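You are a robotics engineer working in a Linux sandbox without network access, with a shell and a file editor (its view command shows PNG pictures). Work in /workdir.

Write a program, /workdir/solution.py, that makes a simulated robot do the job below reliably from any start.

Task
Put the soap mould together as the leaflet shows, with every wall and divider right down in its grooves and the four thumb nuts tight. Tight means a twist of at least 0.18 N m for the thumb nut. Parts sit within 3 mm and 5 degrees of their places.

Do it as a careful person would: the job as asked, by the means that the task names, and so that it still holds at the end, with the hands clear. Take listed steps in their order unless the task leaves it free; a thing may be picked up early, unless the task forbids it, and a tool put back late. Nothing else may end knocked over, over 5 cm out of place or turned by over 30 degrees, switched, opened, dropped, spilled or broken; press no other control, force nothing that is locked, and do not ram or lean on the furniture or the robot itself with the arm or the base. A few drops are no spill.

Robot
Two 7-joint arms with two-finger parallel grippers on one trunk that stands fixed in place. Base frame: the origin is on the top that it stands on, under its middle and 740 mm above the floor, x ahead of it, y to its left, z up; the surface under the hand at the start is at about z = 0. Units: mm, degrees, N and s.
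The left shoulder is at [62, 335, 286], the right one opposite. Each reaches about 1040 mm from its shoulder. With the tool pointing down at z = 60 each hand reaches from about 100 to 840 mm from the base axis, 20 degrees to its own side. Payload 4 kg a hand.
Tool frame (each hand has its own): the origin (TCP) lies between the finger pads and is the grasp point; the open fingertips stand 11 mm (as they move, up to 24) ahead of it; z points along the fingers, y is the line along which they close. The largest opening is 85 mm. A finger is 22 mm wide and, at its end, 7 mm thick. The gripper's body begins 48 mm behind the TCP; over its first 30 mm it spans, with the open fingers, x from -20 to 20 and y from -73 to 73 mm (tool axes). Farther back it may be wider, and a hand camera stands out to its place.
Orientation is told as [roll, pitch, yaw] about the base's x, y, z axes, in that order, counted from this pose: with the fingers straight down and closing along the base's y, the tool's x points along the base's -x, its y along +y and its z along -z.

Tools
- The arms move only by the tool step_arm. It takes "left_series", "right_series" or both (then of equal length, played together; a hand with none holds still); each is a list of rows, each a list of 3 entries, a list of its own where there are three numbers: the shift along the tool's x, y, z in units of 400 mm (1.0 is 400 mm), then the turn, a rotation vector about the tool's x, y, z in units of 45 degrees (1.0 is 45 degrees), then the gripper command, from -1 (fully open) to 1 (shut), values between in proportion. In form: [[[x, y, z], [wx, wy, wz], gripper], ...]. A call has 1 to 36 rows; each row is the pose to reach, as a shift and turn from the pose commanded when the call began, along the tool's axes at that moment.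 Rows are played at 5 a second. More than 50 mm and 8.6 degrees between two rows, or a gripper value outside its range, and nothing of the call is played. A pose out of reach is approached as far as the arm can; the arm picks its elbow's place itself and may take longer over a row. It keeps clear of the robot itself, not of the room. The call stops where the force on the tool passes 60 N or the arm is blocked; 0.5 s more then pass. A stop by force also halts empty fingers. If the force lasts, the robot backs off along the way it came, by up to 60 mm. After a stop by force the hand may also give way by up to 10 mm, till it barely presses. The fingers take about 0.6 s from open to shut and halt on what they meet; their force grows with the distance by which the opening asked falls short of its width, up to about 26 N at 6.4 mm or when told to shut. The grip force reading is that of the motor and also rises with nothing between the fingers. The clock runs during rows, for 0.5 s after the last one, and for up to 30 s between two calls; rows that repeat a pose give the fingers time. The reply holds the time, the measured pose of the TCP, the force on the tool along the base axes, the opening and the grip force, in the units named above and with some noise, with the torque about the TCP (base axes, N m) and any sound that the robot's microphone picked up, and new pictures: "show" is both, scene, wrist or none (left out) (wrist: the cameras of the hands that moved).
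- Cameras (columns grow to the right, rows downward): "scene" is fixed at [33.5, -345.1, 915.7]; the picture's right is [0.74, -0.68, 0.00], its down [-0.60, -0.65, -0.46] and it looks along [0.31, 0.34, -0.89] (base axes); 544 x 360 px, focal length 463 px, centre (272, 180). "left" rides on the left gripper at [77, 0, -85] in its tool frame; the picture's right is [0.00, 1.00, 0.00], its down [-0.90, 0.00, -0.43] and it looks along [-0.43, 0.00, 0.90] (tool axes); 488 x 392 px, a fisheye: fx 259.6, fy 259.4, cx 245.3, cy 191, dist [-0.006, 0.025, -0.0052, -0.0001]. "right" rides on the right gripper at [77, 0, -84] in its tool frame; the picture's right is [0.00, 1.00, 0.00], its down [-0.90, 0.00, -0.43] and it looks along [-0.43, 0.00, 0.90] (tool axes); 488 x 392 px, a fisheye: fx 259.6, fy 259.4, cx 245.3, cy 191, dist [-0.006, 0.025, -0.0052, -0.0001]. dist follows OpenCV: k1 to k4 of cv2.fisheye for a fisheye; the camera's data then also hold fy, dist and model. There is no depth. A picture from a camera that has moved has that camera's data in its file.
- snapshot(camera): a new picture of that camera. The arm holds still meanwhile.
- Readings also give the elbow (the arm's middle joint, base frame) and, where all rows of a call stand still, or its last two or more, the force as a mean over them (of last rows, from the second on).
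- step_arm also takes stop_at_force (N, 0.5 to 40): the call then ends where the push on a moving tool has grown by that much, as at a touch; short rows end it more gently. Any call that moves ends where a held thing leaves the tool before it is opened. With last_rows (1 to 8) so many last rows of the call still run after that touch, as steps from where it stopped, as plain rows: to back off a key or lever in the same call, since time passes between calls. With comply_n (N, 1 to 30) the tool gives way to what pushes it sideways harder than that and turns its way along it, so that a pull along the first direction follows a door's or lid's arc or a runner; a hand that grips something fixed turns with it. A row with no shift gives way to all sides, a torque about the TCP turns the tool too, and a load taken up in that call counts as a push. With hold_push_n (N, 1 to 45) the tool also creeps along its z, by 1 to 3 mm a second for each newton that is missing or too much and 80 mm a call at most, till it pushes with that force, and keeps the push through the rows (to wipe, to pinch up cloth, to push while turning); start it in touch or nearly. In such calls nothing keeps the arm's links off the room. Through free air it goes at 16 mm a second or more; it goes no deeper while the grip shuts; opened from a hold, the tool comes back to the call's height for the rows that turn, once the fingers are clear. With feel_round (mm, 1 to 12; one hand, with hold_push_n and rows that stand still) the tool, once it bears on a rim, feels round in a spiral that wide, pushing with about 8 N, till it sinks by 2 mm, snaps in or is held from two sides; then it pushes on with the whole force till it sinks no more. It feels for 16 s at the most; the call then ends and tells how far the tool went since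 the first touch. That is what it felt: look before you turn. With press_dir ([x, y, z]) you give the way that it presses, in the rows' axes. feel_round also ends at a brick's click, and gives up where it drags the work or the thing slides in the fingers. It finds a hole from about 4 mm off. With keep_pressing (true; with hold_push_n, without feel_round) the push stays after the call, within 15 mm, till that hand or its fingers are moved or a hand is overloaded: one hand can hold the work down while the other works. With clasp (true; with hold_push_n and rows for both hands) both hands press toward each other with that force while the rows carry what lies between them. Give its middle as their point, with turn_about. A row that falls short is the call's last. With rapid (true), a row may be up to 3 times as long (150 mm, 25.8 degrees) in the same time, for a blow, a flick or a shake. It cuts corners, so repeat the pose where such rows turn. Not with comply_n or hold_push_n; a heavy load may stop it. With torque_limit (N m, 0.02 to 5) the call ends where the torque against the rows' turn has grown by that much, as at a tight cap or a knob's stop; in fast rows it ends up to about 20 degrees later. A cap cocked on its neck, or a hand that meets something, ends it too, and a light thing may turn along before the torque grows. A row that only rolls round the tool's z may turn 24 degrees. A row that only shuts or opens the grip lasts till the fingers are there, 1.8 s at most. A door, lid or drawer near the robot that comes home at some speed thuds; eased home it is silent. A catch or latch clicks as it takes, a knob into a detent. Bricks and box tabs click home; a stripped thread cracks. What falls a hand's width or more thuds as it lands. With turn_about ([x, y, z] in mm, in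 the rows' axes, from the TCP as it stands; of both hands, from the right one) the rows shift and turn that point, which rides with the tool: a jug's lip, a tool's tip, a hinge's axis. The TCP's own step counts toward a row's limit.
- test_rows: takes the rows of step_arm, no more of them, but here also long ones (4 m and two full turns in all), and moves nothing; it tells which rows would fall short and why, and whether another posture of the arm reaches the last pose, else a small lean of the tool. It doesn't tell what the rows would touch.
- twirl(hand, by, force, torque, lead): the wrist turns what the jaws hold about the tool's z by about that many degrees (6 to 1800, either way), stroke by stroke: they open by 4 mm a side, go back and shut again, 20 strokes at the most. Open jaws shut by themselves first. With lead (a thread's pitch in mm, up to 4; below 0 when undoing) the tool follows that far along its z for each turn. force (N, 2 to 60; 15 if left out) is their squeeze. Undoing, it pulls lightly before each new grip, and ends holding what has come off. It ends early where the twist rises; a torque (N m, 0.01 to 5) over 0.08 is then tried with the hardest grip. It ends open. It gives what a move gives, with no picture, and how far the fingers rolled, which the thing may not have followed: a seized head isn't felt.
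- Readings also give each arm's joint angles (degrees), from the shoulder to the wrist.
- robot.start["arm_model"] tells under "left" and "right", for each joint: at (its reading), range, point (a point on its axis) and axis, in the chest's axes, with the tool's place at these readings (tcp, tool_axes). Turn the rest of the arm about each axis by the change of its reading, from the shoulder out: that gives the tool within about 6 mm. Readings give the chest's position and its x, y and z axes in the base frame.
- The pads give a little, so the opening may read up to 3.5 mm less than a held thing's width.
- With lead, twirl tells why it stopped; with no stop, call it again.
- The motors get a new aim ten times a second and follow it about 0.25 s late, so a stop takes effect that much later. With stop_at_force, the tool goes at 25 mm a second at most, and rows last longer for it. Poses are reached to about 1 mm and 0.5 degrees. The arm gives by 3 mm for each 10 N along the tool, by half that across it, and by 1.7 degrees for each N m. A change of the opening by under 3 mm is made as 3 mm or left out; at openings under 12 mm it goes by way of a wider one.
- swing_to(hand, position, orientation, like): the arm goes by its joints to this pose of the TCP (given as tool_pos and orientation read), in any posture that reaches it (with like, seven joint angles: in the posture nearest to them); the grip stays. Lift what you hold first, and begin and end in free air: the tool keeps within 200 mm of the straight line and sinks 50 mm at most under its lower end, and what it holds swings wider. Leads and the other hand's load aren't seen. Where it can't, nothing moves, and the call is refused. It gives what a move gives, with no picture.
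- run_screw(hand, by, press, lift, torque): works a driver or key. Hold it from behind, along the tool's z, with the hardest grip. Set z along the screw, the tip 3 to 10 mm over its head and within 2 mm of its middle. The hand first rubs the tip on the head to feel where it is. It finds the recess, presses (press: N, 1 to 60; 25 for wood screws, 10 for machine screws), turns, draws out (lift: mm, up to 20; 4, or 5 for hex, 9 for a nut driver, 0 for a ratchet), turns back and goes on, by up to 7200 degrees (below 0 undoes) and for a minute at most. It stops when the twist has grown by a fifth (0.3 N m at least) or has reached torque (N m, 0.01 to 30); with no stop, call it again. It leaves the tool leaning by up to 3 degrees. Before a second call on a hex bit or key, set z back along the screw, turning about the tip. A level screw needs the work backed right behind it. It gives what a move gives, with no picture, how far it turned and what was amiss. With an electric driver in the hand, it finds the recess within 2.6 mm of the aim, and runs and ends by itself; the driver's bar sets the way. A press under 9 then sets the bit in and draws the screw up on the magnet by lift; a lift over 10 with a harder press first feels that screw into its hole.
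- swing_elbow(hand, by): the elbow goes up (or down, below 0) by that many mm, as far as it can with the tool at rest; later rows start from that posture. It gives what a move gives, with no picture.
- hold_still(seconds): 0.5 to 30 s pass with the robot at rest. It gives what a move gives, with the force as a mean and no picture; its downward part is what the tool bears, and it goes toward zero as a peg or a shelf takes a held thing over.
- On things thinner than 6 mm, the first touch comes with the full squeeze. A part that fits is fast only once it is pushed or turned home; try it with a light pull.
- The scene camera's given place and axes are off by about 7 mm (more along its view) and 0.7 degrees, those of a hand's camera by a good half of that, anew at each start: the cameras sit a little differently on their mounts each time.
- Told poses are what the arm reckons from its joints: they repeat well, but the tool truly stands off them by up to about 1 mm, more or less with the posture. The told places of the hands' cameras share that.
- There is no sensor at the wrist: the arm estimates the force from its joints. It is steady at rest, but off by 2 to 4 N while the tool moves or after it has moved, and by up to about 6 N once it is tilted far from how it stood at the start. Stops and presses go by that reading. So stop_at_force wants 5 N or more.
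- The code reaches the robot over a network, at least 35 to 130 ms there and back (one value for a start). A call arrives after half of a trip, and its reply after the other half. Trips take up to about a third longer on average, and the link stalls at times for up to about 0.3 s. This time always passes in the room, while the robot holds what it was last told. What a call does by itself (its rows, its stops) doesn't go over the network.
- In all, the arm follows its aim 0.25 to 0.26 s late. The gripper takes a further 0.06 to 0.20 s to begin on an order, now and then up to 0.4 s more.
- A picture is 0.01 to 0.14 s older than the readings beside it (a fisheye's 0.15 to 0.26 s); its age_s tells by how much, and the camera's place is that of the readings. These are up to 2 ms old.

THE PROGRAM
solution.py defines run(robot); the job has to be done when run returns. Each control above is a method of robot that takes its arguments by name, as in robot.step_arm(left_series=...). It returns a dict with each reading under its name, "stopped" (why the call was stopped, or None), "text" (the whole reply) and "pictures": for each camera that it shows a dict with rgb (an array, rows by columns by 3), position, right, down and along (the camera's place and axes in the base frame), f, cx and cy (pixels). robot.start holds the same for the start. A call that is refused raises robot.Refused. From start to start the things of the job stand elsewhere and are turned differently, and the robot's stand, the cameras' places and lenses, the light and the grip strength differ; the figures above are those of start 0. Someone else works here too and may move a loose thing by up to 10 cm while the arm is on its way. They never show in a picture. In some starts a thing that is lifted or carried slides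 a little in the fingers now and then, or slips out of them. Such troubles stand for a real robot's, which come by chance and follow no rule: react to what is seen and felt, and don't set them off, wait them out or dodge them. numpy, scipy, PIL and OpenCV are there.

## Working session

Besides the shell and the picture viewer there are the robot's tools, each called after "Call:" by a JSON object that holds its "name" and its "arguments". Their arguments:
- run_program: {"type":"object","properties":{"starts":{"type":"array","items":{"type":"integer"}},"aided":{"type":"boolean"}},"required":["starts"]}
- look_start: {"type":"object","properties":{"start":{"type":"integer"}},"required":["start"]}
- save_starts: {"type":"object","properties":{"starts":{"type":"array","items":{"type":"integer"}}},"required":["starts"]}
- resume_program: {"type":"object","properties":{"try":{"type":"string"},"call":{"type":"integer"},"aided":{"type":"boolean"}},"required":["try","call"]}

Start 0 reads:
t: 0.0
left_tool_pos: [453.3, 79.2, 322.4]
left_orientation: [0.0, -0.1, 0.0]
left_ft_force: [0.0, 0.0, 0.0]
left_moment: [0.0, 0.0, 0.0]
left_width: 85.0
left_finger_force: 0.1
left_joint angles: [19.3, 23.1, -20.4, 76.1, 7.9, 82.1, 140.8]
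left_elbow: [215.9, 281.0, 674.0]
right_tool_pos: [402.3, -222.7, 280.0]
right_orientation: [0.0, 0.0, 0.0]
right_ft_force: [0.0, 0.0, 0.0]
right_moment: [0.0, 0.0, 0.0]
right_width: 85.0
right_finger_force: 0.0
right_joint angles: [-35.0, 21.8, -70.6, 100.5, 21.5, 73.0, 139.2]
right_elbow: [177.9, -424.1, 678.9]
chest position: [-0.2, -0.0, 285.8]
chest axes: [[1.0, -0.0004, 0.0], [0.0004, 1.0, 0.0], [0.0, 0.0, 1.0]]
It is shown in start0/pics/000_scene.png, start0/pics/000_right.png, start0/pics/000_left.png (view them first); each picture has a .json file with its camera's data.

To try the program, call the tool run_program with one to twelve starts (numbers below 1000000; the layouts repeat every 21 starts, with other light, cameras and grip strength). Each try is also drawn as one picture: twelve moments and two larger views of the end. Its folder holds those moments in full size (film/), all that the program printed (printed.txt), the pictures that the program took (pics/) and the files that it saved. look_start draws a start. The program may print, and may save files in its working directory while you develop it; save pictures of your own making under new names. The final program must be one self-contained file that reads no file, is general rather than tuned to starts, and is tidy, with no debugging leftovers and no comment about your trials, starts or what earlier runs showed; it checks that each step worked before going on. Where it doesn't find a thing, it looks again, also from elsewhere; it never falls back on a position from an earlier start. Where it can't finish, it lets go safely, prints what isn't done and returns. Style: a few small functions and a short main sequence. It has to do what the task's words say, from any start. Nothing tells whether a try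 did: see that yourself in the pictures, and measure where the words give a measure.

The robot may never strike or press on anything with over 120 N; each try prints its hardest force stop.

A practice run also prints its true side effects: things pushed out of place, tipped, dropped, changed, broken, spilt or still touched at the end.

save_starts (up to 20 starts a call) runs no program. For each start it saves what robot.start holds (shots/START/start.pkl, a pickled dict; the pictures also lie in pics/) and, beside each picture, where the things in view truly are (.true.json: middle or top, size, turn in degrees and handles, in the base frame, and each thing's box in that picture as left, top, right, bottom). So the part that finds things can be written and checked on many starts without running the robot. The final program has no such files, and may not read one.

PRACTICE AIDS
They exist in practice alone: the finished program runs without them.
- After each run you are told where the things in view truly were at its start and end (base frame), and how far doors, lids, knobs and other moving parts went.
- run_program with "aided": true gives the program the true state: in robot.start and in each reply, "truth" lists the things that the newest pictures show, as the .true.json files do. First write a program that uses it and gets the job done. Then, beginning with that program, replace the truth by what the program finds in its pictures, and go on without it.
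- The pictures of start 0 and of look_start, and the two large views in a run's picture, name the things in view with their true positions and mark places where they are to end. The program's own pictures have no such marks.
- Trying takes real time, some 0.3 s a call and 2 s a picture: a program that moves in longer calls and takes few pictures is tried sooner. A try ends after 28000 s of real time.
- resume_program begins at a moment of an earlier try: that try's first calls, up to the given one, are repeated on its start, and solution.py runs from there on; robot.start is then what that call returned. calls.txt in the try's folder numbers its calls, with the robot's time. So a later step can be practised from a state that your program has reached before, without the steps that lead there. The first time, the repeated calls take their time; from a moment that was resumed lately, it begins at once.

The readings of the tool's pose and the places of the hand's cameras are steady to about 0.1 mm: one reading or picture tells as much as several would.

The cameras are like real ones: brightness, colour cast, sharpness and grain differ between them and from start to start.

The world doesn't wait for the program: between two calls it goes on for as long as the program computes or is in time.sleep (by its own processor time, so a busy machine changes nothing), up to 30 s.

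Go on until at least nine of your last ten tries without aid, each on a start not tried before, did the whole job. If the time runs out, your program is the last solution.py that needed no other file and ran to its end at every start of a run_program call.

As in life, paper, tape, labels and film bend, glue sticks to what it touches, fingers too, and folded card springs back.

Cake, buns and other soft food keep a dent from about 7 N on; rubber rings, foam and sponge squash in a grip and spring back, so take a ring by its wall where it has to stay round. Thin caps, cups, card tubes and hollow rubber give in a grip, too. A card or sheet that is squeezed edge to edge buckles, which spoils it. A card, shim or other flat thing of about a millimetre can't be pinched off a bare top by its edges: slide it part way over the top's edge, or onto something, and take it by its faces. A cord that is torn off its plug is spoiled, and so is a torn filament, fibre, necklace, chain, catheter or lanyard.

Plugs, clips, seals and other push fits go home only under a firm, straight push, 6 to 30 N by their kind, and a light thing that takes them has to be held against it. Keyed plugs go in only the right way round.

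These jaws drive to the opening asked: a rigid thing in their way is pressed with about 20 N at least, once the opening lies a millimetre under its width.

```bash
cd /workdir; ls -laR . | head -50; cat start0/pics/*.json; nproc; free -g; python3 -c "import cv2, numpy, scipy; print(cv2.__version__, numpy.__version__, scipy.__version__)"
```

```text
.:
total 16
drwxr-xr-x  4 agent agent 4096 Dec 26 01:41 .
drwxr-xr-x 22 root  root  4096 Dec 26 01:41 ..
drwxr-xr-x  2 agent agent 4096 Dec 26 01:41 pics
drwxr-xr-x  3 agent agent 4096 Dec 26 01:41 start0

./pics:
total 8
drwxr-xr-x 2 agent agent 4096 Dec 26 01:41 .
drwxr-xr-x 4 agent agent 4096 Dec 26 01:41 ..

./start0:
total 12
drwxr-xr-x 3 agent agent 4096 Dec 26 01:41 .
drwxr-xr-x 4 agent agent 4096 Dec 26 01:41 ..
drwxr-xr-x 2 agent agent 4096 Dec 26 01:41 pics

./start0/pics:
total 916
drwxr-xr-x 2 agent agent   4096 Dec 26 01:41 .
drwxr-xr-x 3 agent agent   4096 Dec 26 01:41 ..
-rw-r--r-- 1 agent agent    266 Jan  1  1970 000_left.json
-rw-r--r-- 1 agent agent 277709 Jan  1  1970 000_left.png
-rw-r--r-- 1 agent agent    269 Jan  1  1970 000_right.json
-rw-r--r-- 1 agent agent 284591 Jan  1  1970 000_right.png
-rw-r--r-- 1 agent agent    195 Jan  1  1970 000_scene.json
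-rw-r--r-- 1 agent agent 351508 Jan  1  1970 000_scene.png
{"position": [376.5, 79.3, 407.1], "right": [0.0012, 1.0, 0.0006], "down": [0.9025, -0.0014, 0.4307], "along": [0.4307, 0.0001, -0.9025], "f": 259.6, "cx": 245.3, "cy": 191.0, "fy": 259.4, "dist": [-0.006, 0.025, -0.0052, -0.0001], "model": "fisheye", "age_s": 0.25}{"position": [325.0, -224.3, 364.4], "right": [0.0009, 1.0, 0.0016], "down": [0.9025, -0.0015, 0.4307], "along": [0.4307, 0.0011, -0.9025], "f": 259.6, "cx": 245.3, "cy": 191.0, "fy": 259.4, "dist": [-0.006, 0.025, -0.0052, -0.0001], "model": "fisheye", "age_s": 0.192}{"position": [33.5, -345.1, 915.7], "right": [0.7366, -0.6764, 0.0], "down": [-0.5989, -0.6522, -0.4647], "along": [0.3143, 0.3423, -0.8855], "f": 462.9, "cx": 272.0, "cy": 180.0, "age_s": 0.021}2
               total        used        free      shared  buff/cache   available
Mem:               3           0           3           0           0           3
Swap:              0           0           0
4.12.0 2.3.5 1.16.1
```

View /workdir/start0/pics/000_scene.png

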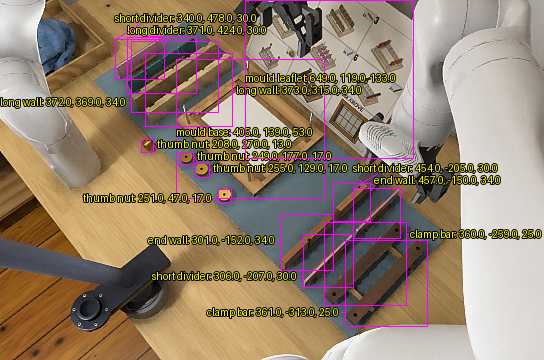

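View /workdir/start0/pics/000_right.png

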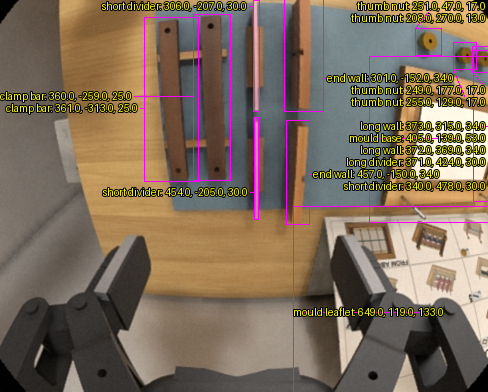

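View /workdir/start0/pics/000_left.png

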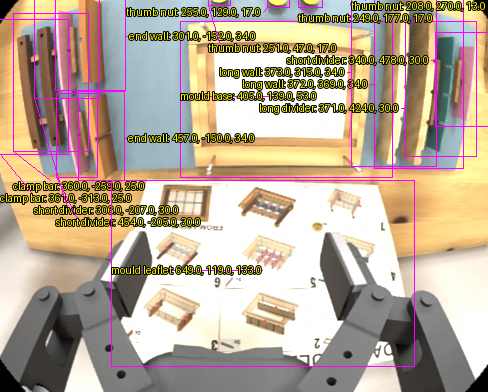

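Call:
{"name": "save_starts", "arguments": {"starts": [0,1,2,3,4,5,6,7,8,9,10,11,12,13,14,15,16,17,18,19]}}

```text
shots/0: start.pkl, pics/000_scene.true.json, pics/000_right.true.json, pics/000_left.true.json
shots/1: start.pkl, pics/000_scene.true.json, pics/000_right.true.json, pics/000_left.true.json
shots/2: start.pkl, pics/000_scene.true.json, pics/000_right.true.json, pics/000_left.true.json
shots/3: start.pkl, pics/000_scene.true.json, pics/000_right.true.json, pics/000_left.true.json
shots/4: start.pkl, pics/000_scene.true.json, pics/000_right.true.json, pics/000_left.true.json
shots/5: start.pkl, pics/000_scene.true.json, pics/000_right.true.json, pics/000_left.true.json
shots/6: start.pkl, pics/000_scene.true.json, pics/000_right.true.json, pics/000_left.true.json
shots/7: start.pkl, pics/000_scene.true.json, pics/000_right.true.json, pics/000_left.true.json
shots/8: start.pkl, pics/000_scene.true.json, pics/000_right.true.json, pics/000_left.true.json
shots/9: start.pkl, pics/000_scene.true.json, pics/000_right.true.json, pics/000_left.true.json
shots/10: start.pkl, pics/000_scene.true.json, pics/000_right.true.json, pics/000_left.true.json
shots/11: start.pkl, pics/000_scene.true.json, pics/000_right.true.json, pics/000_left.true.json
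shots/12: start.pkl, pics/000_scene.true.json, pics/000_right.true.json, pics/000_left.true.json
shots/13: start.pkl, pics/000_scene.true.json, pics/000_right.true.json, pics/000_left.true.json
shots/14: start.pkl, pics/000_scene.true.json, pics/000_right.true.json, pics/000_left.true.json
shots/15: start.pkl, pics/000_scene.true.json, pics/000_right.true.json, pics/000_left.true.json
shots/16: start.pkl, pics/000_scene.true.json, pics/000_right.true.json, pics/000_left.true.json
shots/17: start.pkl, pics/000_scene.true.json, pics/000_right.true.json, pics/000_left.true.json
shots/18: start.pkl, pics/000_scene.true.json, pics/000_right.true.json, pics/000_left.true.json
shots/19: start.pkl, pics/000_scene.true.json, pics/000_right.true.json, pics/000_left.true.json
```

Call:
{"name": "save_starts", "arguments": {"starts": [20]}}

```text
shots/20: start.pkl, pics/000_scene.true.json, pics/000_right.true.json, pics/000_left.true.json
```

```bash
cd /workdir; ls -R shots/0; cat shots/0/pics/000_scene.true.json; echo; python3 -c "
import pickle
d=pickle.load(open('shots/0/start.pkl','rb'))
for k,v in d.items():
    if k=='pictures':
        for c,p in v.items(): print(c,{a:(b.shape if a=='rgb' else b) for a,b in p.items()})
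    else: print(k,v)
"
```

```text
shots/0:
pics
start.pkl

shots/0/pics:
000_left.json
000_left.png
000_left.true.json
000_right.json
000_right.png
000_right.true.json
000_scene.json
000_scene.png
000_scene.true.json
{"time_s": 0.0, "things": [{"name": "mould base", "centre": [405.0, 139.0, 53.0], "size": [270.0, 220.0, 88.0], "yaw": -89.0, "tilt": 0, "foot_top_z": [9.0, 97.0], "box": [176, 59, 324, 198]}, {"name": "long wall", "centre": [372.0, 369.0, 34.0], "size": [246.0, 14.0, 50.0], "yaw": 1.0, "tilt": 0, "foot_top_z": [9.0, 59.0], "box": [131, 41, 218, 112]}, {"name": "end wall", "centre": [301.0, -152.0, 34.0], "size": [135.0, 12.0, 50.0], "yaw": -179.0, "tilt": 0, "foot_top_z": [9.0, 59.0], "box": [281, 214, 333, 270]}, {"name": "clamp bar", "centre": [360.0, -259.0, 25.0], "size": [24.0, 216.0, 12.0], "yaw": -89.0, "tilt": 0, "foot_top_z": [19.0, 31.0], "box": [324, 222, 406, 305]}, {"name": "long wall", "centre": [373.0, 315.0, 34.0], "size": [246.0, 14.0, 50.0], "yaw": 1.0, "tilt": 0, "foot_top_z": [9.0, 59.0], "box": [145, 53, 232, 126]}, {"name": "end wall", "centre": [457.0, -150.0, 34.0], "size": [135.0, 12.0, 50.0], "yaw": 1.0, "tilt": 0, "foot_top_z": [9.0, 59.0], "box": [333, 183, 370, 221]}, {"name": "clamp bar", "centre": [361.0, -313.0, 25.0], "size": [24.0, 216.0, 12.0], "yaw": -89.0, "tilt": 0, "foot_top_z": [19.0, 31.0], "box": [345, 240, 427, 326]}, {"name": "long divider", "centre": [371.0, 424.0, 30.0], "size": [203.0, 4.0, 42.0], "yaw": 1.0, "tilt": 0, "foot_top_z": [9.0, 51.0], "box": [127, 37, 196, 93]}, {"name": "short divider", "centre": [306.0, -207.0, 30.0], "size": [135.0, 4.0, 42.0], "yaw": 1.0, "tilt": 0, "foot_top_z": [9.0, 51.0], "box": [303, 234, 353, 287]}, {"name": "short divider", "centre": [454.0, -205.0, 30.0], "size": [135.0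, 4.0, 42.0], "yaw": 1.0, "tilt": 0, "foot_top_z": [9.0, 51.0], "box": [353, 188, 400, 238]}, {"name": "short divider", "centre": [340.0, 478.0, 30.0], "size": [135.0, 4.0, 42.0], "yaw": 1.0, "tilt": 0, "foot_top_z": [9.0, 51.0], "box": [115, 39, 164, 79]}, {"name": "thumb nut", "centre": [208.0, 270.0, 13.0], "size": [28.0, 28.0, 16.0], "yaw": 98.0, "tilt": 90, "foot_top_z": [-5.0, 31.0], "box": [141, 139, 153, 152]}, {"name": "thumb nut", "centre": [249.0, 177.0, 17.0], "size": [28.0, 28.0, 16.0], "yaw": -89.0, "tilt": 0, "foot_top_z": [9.0, 25.0], "box": [180, 152, 193, 164]}, {"name": "thumb nut", "centre": [255.0, 129.0, 17.0], "size": [28.0, 28.0, 16.0], "yaw": 116.0, "tilt": 0, "foot_top_z": [9.0, 25.0], "box": [195, 163, 209, 177]}, {"name": "thumb nut", "centre": [251.0, 47.0, 17.0], "size": [28.0, 28.0, 16.0], "yaw": -89.0, "tilt": 0, "foot_top_z": [9.0, 25.0], "box": [218, 189, 231, 202]}, {"name": "mould leaflet", "centre": [649.0, 119.0, 133.0], "size": [420.0, 193.0, 265.0], "yaw": -91.0, "tilt": 0, "foot_top_z": [0.0, 265.0], "box": [245, 0, 413, 158]}]}
stopped None
text t: 0.0
left_tool_pos: [453.3, 79.2, 322.4]
left_orientation: [0.0, -0.1, 0.0]
left_ft_force: [0.0, 0.0, 0.0]
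left_moment: [0.0, 0.0, 0.0]
left_width: 85.0
left_finger_force: 0.1
left_joint angles: [19.3, 23.1, -20.4, 76.1, 7.9, 82.1, 140.8]
left_elbow: [215.9, 281.0, 674.0]
right_tool_pos: [402.3, -222.7, 280.0]
right_orientation: [0.0, 0.0, 0.0]
right_ft_force: [0.0, 0.0, 0.0]
right_moment: [0.0, 0.0, 0.0]
right_width: 85.0
right_finger_force: 0.0
right_joint angles: [-35.0, 21.8, -70.6, 100.5, 21.5, 73.0, 139.2]
right_elbow: [177.9, -424.1, 678.9]
chest position: [-0.2, -0.0, 285.8]
chest axes: [[1.0, -0.0004, 0.0], [0.0004, 1.0, 0.0], [0.0, 0.0, 1.0]]
t 0.0
left_tool_pos [453.3, 79.2, 322.4]
left_orientation [0.0, -0.1, 0.0]
left_ft_force [0.0, 0.0, 0.0]
left_moment [0.0, 0.0, 0.0]
left_width 85.0
left_finger_force 0.1
left_joint angles [19.3, 23.1, -20.4, 76.1, 7.9, 82.1, 140.8]
left_elbow [215.9, 281.0, 674.0]
right_tool_pos [402.3, -222.7, 280.0]
right_orientation [0.0, 0.0, 0.0]
right_ft_force [0.0, 0.0, 0.0]
right_moment [0.0, 0.0, 0.0]
right_width 85.0
right_finger_force 0.0
right_joint angles [-35.0, 21.8, -70.6, 100.5, 21.5, 73.0, 139.2]
right_elbow [177.9, -424.1, 678.9]
chest position [-0.2, -0.0, 285.8]
chest axes [[1.0, -0.0004, 0.0], [0.0004, 1.0, 0.0], [0.0, 0.0, 1.0]]
scene {'position': array([  33.5, -345.1,  915.7]), 'right': array([ 0.7366, -0.6764,  0.    ]), 'down': array([-0.5989, -0.6522, -0.4647]), 'along': array([ 0.3143,  0.3423, -0.8855]), 'f': 462.9, 'cx': 272.0, 'cy': 180.0, 'age_s': 0.021, 'rgb': (360, 544, 3)}
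right {'position': array([ 325. , -224.3,  364.4]), 'right': array([9.0e-04, 1.0e+00, 1.6e-03]), 'down': array([ 0.9025, -0.0015,  0.4307]), 'along': array([ 0.4307,  0.0011, -0.9025]), 'f': 259.6, 'cx': 245.3, 'cy': 191.0, 'fy': 259.4, 'dist': array([-0.006 ,  0.025 , -0.0052, -0.0001]), 'model': 'fisheye', 'age_s': 0.192, 'rgb': (392, 488, 3)}
left {'position': array([376.5,  79.3, 407.1]), 'right': array([1.2e-03, 1.0e+00, 6.0e-04]), 'down': array([ 0.9025, -0.0014,  0.4307]), 'along': array([ 4.307e-01,  1.000e-04, -9.025e-01]), 'f': 259.6, 'cx': 245.3, 'cy': 191.0, 'fy': 259.4, 'dist': array([-0.006 ,  0.025 , -0.0052, -0.0001]), 'model': 'fisheye', 'age_s': 0.25, 'rgb': (392, 488, 3)}
arm_model {'left': {'at': [19.3, 23.1, -20.35, 76.08, 7.93, 82.14, 140.77], 'range': [[-175.0, 175.0], [-126.0, 126.0], [-175.0, 175.0], [2.0, 145.0], [-175.0, 175.0], [-117.0, 117.0], [-175.0, 175.0]], 'point': [[60.0, 330.0, -128.3], [61.8, 335.1, 0.0], [141.8, 313.8, 193.6], [215.8, 281.6, 387.9], [371.8, 146.0, 360.5], [453.0, 79.5, 346.1], [453.1, 79.3, 178.7]], 'axis': [[0.0, 0.0, -1.0], [0.3306, 0.9438, 0.0], [0.3702, -0.1297, 0.9198], [0.6118, 0.7791, -0.1364], [0.7675, -0.6265, -0.1358], [0.6324, 0.7747, 0.0003], [0.0009, -0.0004, -1.0]], 'slides': [False, False, False, False, False, False, False], 'tcp': [453.2, 79.2, 36.6], 'tool_axes': [[-1.0, 0.0, -0.0009], [0.0, 1.0, -0.0004], [0.0009, -0.0004, -1.0]]}, 'right': {'at': [-35.0, 21.79, -70.59, 100.54, 21.47, 73.02, 139.25], 'range': [[-175.0, 175.0], [-126.0, 126.0], [-175.0, 175.0], [2.0, 145.0], [-175.0, 175.0], [-117.0, 117.0], [-175.0, 175.0]], 'point': [[60.0, -330.0, -128.3], [56.9, -334.4, 0.0], [117.2, -384.4, 195.4], [177.8, -424.2, 393.0], [325.5, -289.2, 334.5], [402.2, -222.9, 303.7], [402.2, -222.7, 136.2]], 'axis':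 [[0.0, 0.0, 1.0], [0.5735, 0.8192, 0.0], [-0.304, 0.2129, -0.9286], [-0.5268, 0.7746, 0.35], [-0.7247, -0.6245, 0.2911], [-0.6528, 0.7575, -0.0001], [-0.0007, -0.0005, 1.0]], 'slides': [False, False, False, False, False, False, False], 'tcp': [402.3, -222.6, -5.8], 'tool_axes': [[-1.0, 0.0, -0.0007], [0.0, 1.0, 0.0005], [0.0007, 0.0005, -1.0]]}}
```

```bash
cd /workdir; mkdir -p v; python3 -c "
import cv2,numpy as np
for s in (0,1):
  for c in ('scene','left','right'):
    im=cv2.imread(f'shots/{s}/pics/000_{c}.png')
    cv2.imwrite(f'v/s{s}_{c}.png',cv2.resize(im,None,fx=2.5,fy=2.5,interpolation=cv2.INTER_CUBIC))
"
python3 - <<'E'
import json
for s in range(21):
    t=json.load(open(f'/workdir/shots/{s}/pics/000_scene.true.json'))['things']
    print('---',s)
    for x in t: print('  ',x['name'],x['centre'],x['size'],x['yaw'],x['tilt'])
    if s>=3: break
E
```

```text
--- 0
   mould base [405.0, 139.0, 53.0] [270.0, 220.0, 88.0] -89.0 0
   long wall [372.0, 369.0, 34.0] [246.0, 14.0, 50.0] 1.0 0
   end wall [301.0, -152.0, 34.0] [135.0, 12.0, 50.0] -179.0 0
   clamp bar [360.0, -259.0, 25.0] [24.0, 216.0, 12.0] -89.0 0
   long wall [373.0, 315.0, 34.0] [246.0, 14.0, 50.0] 1.0 0
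   end wall [457.0, -150.0, 34.0] [135.0, 12.0, 50.0] 1.0 0
   clamp bar [361.0, -313.0, 25.0] [24.0, 216.0, 12.0] -89.0 0
   long divider [371.0, 424.0, 30.0] [203.0, 4.0, 42.0] 1.0 0
   short divider [306.0, -207.0, 30.0] [135.0, 4.0, 42.0] 1.0 0
   short divider [454.0, -205.0, 30.0] [135.0, 4.0, 42.0] 1.0 0
   short divider [340.0, 478.0, 30.0] [135.0, 4.0, 42.0] 1.0 0
   thumb nut [208.0, 270.0, 13.0] [28.0, 28.0, 16.0] 98.0 90
   thumb nut [249.0, 177.0, 17.0] [28.0, 28.0, 16.0] -89.0 0
   thumb nut [255.0, 129.0, 17.0] [28.0, 28.0, 16.0] 116.0 0
   thumb nut [251.0, 47.0, 17.0] [28.0, 28.0, 16.0] -89.0 0
   mould leaflet [649.0, 119.0, 133.0] [420.0, 193.0, 265.0] -91.0 0
--- 1
   mould base [410.0, 140.0, 53.0] [270.0, 220.0, 88.0] -90.0 0
   long wall [380.0, 370.0, 34.0] [246.0, 14.0, 50.0] 0.0 0
   end wall [302.0, -150.0, 34.0] [135.0, 12.0, 50.0] -180.0 0
   clamp bar [360.0, -258.0, 25.0] [24.0, 216.0, 12.0] -90.0 0
   long wall [380.0, 316.0, 34.0] [246.0, 14.0, 50.0] 0.0 0
   end wall [458.0, -150.0, 34.0] [135.0, 12.0, 50.0] 0.0 0
   clamp bar [360.0, -312.0, 25.0] [24.0, 216.0, 12.0] -90.0 0
   long divider [380.0, 425.0, 30.0] [203.0, 4.0, 42.0] 0.0 0
   short divider [306.0, -205.0, 30.0] [135.0, 4.0, 42.0] 0.0 0
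   short divider [454.0, -205.0, 30.0] [135.0, 4.0, 42.0] 0.0 0
   short divider [350.0, 480.0, 30.0] [135.0, 4.0, 42.0] 0.0 0
   thumb nut [255.0, 245.0, 17.0] [28.0, 28.0, 16.0] -90.0 0
   thumb nut [265.0, 188.0, 17.0] [28.0, 28.0, 16.0] 88.0 0
   thumb nut [255.0, 115.0, 17.0] [28.0, 28.0, 16.0] -90.0 0
   thumb nut [255.0, 50.0, 17.0] [28.0, 28.0, 16.0] -90.0 0
   mould leaflet [643.0, 125.0, 133.0] [420.0, 193.0, 265.0] -90.0 0
--- 2
   mould base [410.0, 140.0, 53.0] [270.0, 220.0, 88.0] -90.0 0
   long wall [383.0, 357.0, 34.0] [246.0, 14.0, 50.0] -177.0 0
   end wall [302.0, -150.0, 34.0] [135.0, 12.0, 50.0] 180.0 0
   clamp bar [360.0, -258.0, 25.0] [24.0, 216.0, 12.0] -90.0 0
   long wall [380.0, 316.0, 34.0] [246.0, 14.0, 50.0] 0.0 0
   end wall [458.0, -150.0, 34.0] [135.0, 12.0, 50.0] 0.0 0
   clamp bar [360.0, -312.0, 25.0] [24.0, 216.0, 12.0] -90.0 0
   long divider [380.0, 425.0, 30.0] [203.0, 4.0, 42.0] 0.0 0
   short divider [306.0, -205.0, 30.0] [135.0, 4.0, 42.0] 0.0 0
   short divider [454.0, -205.0, 30.0] [135.0, 4.0, 42.0] 0.0 0
   short divider [350.0, 480.0, 30.0] [135.0, 4.0, 42.0] 0.0 0
   thumb nut [255.0, 245.0, 17.0] [28.0, 28.0, 16.0] -90.0 0
   thumb nut [255.0, 180.0, 17.0] [28.0, 28.0, 16.0] -90.0 0
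   thumb nut [255.0, 115.0, 17.0] [28.0, 28.0, 16.0] -90.0 0
   thumb nut [255.0, 50.0, 17.0] [28.0, 28.0, 16.0] -90.0 0
   mould leaflet [651.0, 76.0, 133.0] [420.0, 193.0, 265.0] -90.0 0
--- 3
   mould base [310.0, 140.0, 53.0] [270.0, 220.0, 88.0] -90.0 0
   long wall [280.0, 370.0, 34.0] [246.0, 14.0, 50.0] 0.0 0
   end wall [202.0, -150.0, 34.0] [135.0, 12.0, 50.0] 180.0 0
   clamp bar [260.0, -258.0, 25.0] [24.0, 216.0, 12.0] -90.0 0
   long wall [280.0, 316.0, 34.0] [246.0, 14.0, 50.0] 0.0 0
   end wall [358.0, -150.0, 34.0] [135.0, 12.0, 50.0] 0.0 0
   clamp bar [260.0, -312.0, 25.0] [24.0, 216.0, 12.0] -90.0 0
   long divider [280.0, 425.0, 30.0] [203.0, 4.0, 42.0] 0.0 0
   short divider [206.0, -205.0, 30.0] [135.0, 4.0, 42.0] 0.0 0
   short divider [354.0, -205.0, 30.0] [135.0, 4.0, 42.0] 0.0 0
   short divider [250.0, 480.0, 30.0] [135.0, 4.0, 42.0] 0.0 0
   thumb nut [121.0, 259.0, 12.0] [28.0, 28.0, 16.0] 93.0 44
   thumb nut [142.0, 208.0, 17.0] [28.0, 28.0, 16.0] -108.0 0
   thumb nut [121.0, 117.0, 12.0] [28.0, 28.0, 16.0] 85.0 50
   thumb nut [132.0, 57.0, 17.0] [28.0, 28.0, 16.0] 22.0 0
   mould leaflet [548.0, 163.0, 133.0] [420.0, 193.0, 265.0] -90.0 0
```

View /workdir/v/s0_scene.png

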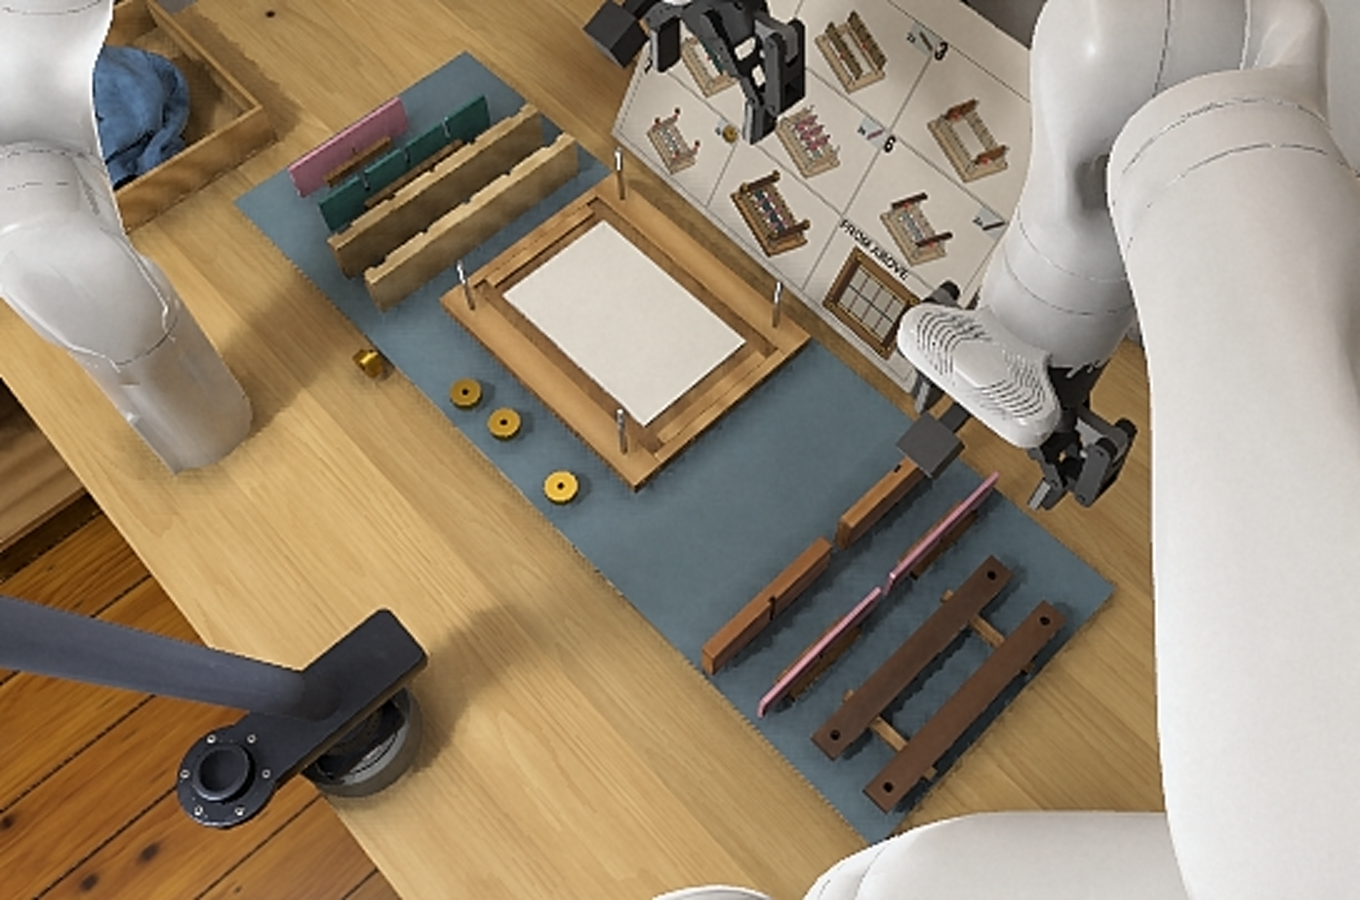

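View /workdir/v/s0_left.png

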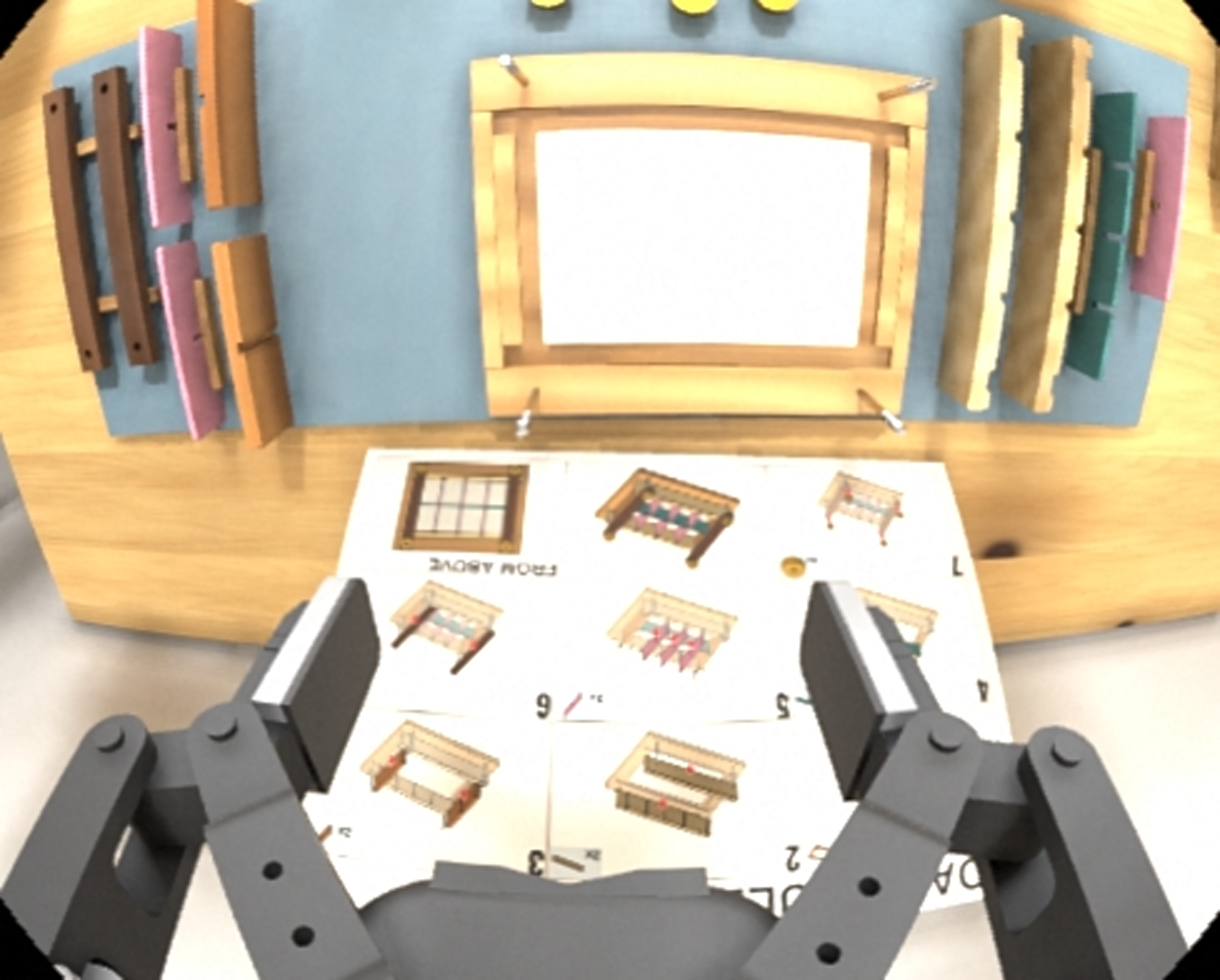

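```bash
cd /workdir; python3 - <<'E'
import json,pickle
for s in range(21):
    t={}
    for c in ('scene','left','right'):
        for x in json.load(open(f'/workdir/shots/{s}/pics/000_{c}.true.json'))['things']:
            t[(x['name'],tuple(x['centre']))]=x
    d=pickle.load(open(f'shots/{s}/start.pkl','rb'))
    print('---',s,d['left_tool_pos'],d['left_orientation'],d['right_tool_pos'],d['right_orientation'],d['chest position'], d['scene']['position'])
    by={}
    for x in t.values(): by.setdefault(x['name'],[]).append(x)
    for n,l in by.items():
        print('  ',n,'; '.join('%d,%d,%d y%d%s'%(*x['centre'],x['yaw'],(' T%d'%x['tilt'] if x['tilt'] else '')) for x in l), l[0]['size'] if s==0 else '')
E
```

```text
Traceback (most recent call last):
  File "<stdin>", line 8, in <module>
KeyError: 'scene'
```

```bash
cd /workdir; python3 - <<'E'
import cv2,numpy as np
ims=[cv2.imread(f'shots/{s}/pics/000_scene.png') for s in range(21)]
for s,im in enumerate(ims): cv2.putText(im,str(s),(5,25),0,0.9,(0,0,255),2)
for k in range(2):
    sub=ims[k*12:(k+1)*12]
    while len(sub)<12: sub.append(np.zeros_like(ims[0]))
    cv2.imwrite(f'v/all{k}.png',np.vstack([np.hstack(sub[i*3:i*3+3]) for i in range(4)]))
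E
```

```text
(no output)
```

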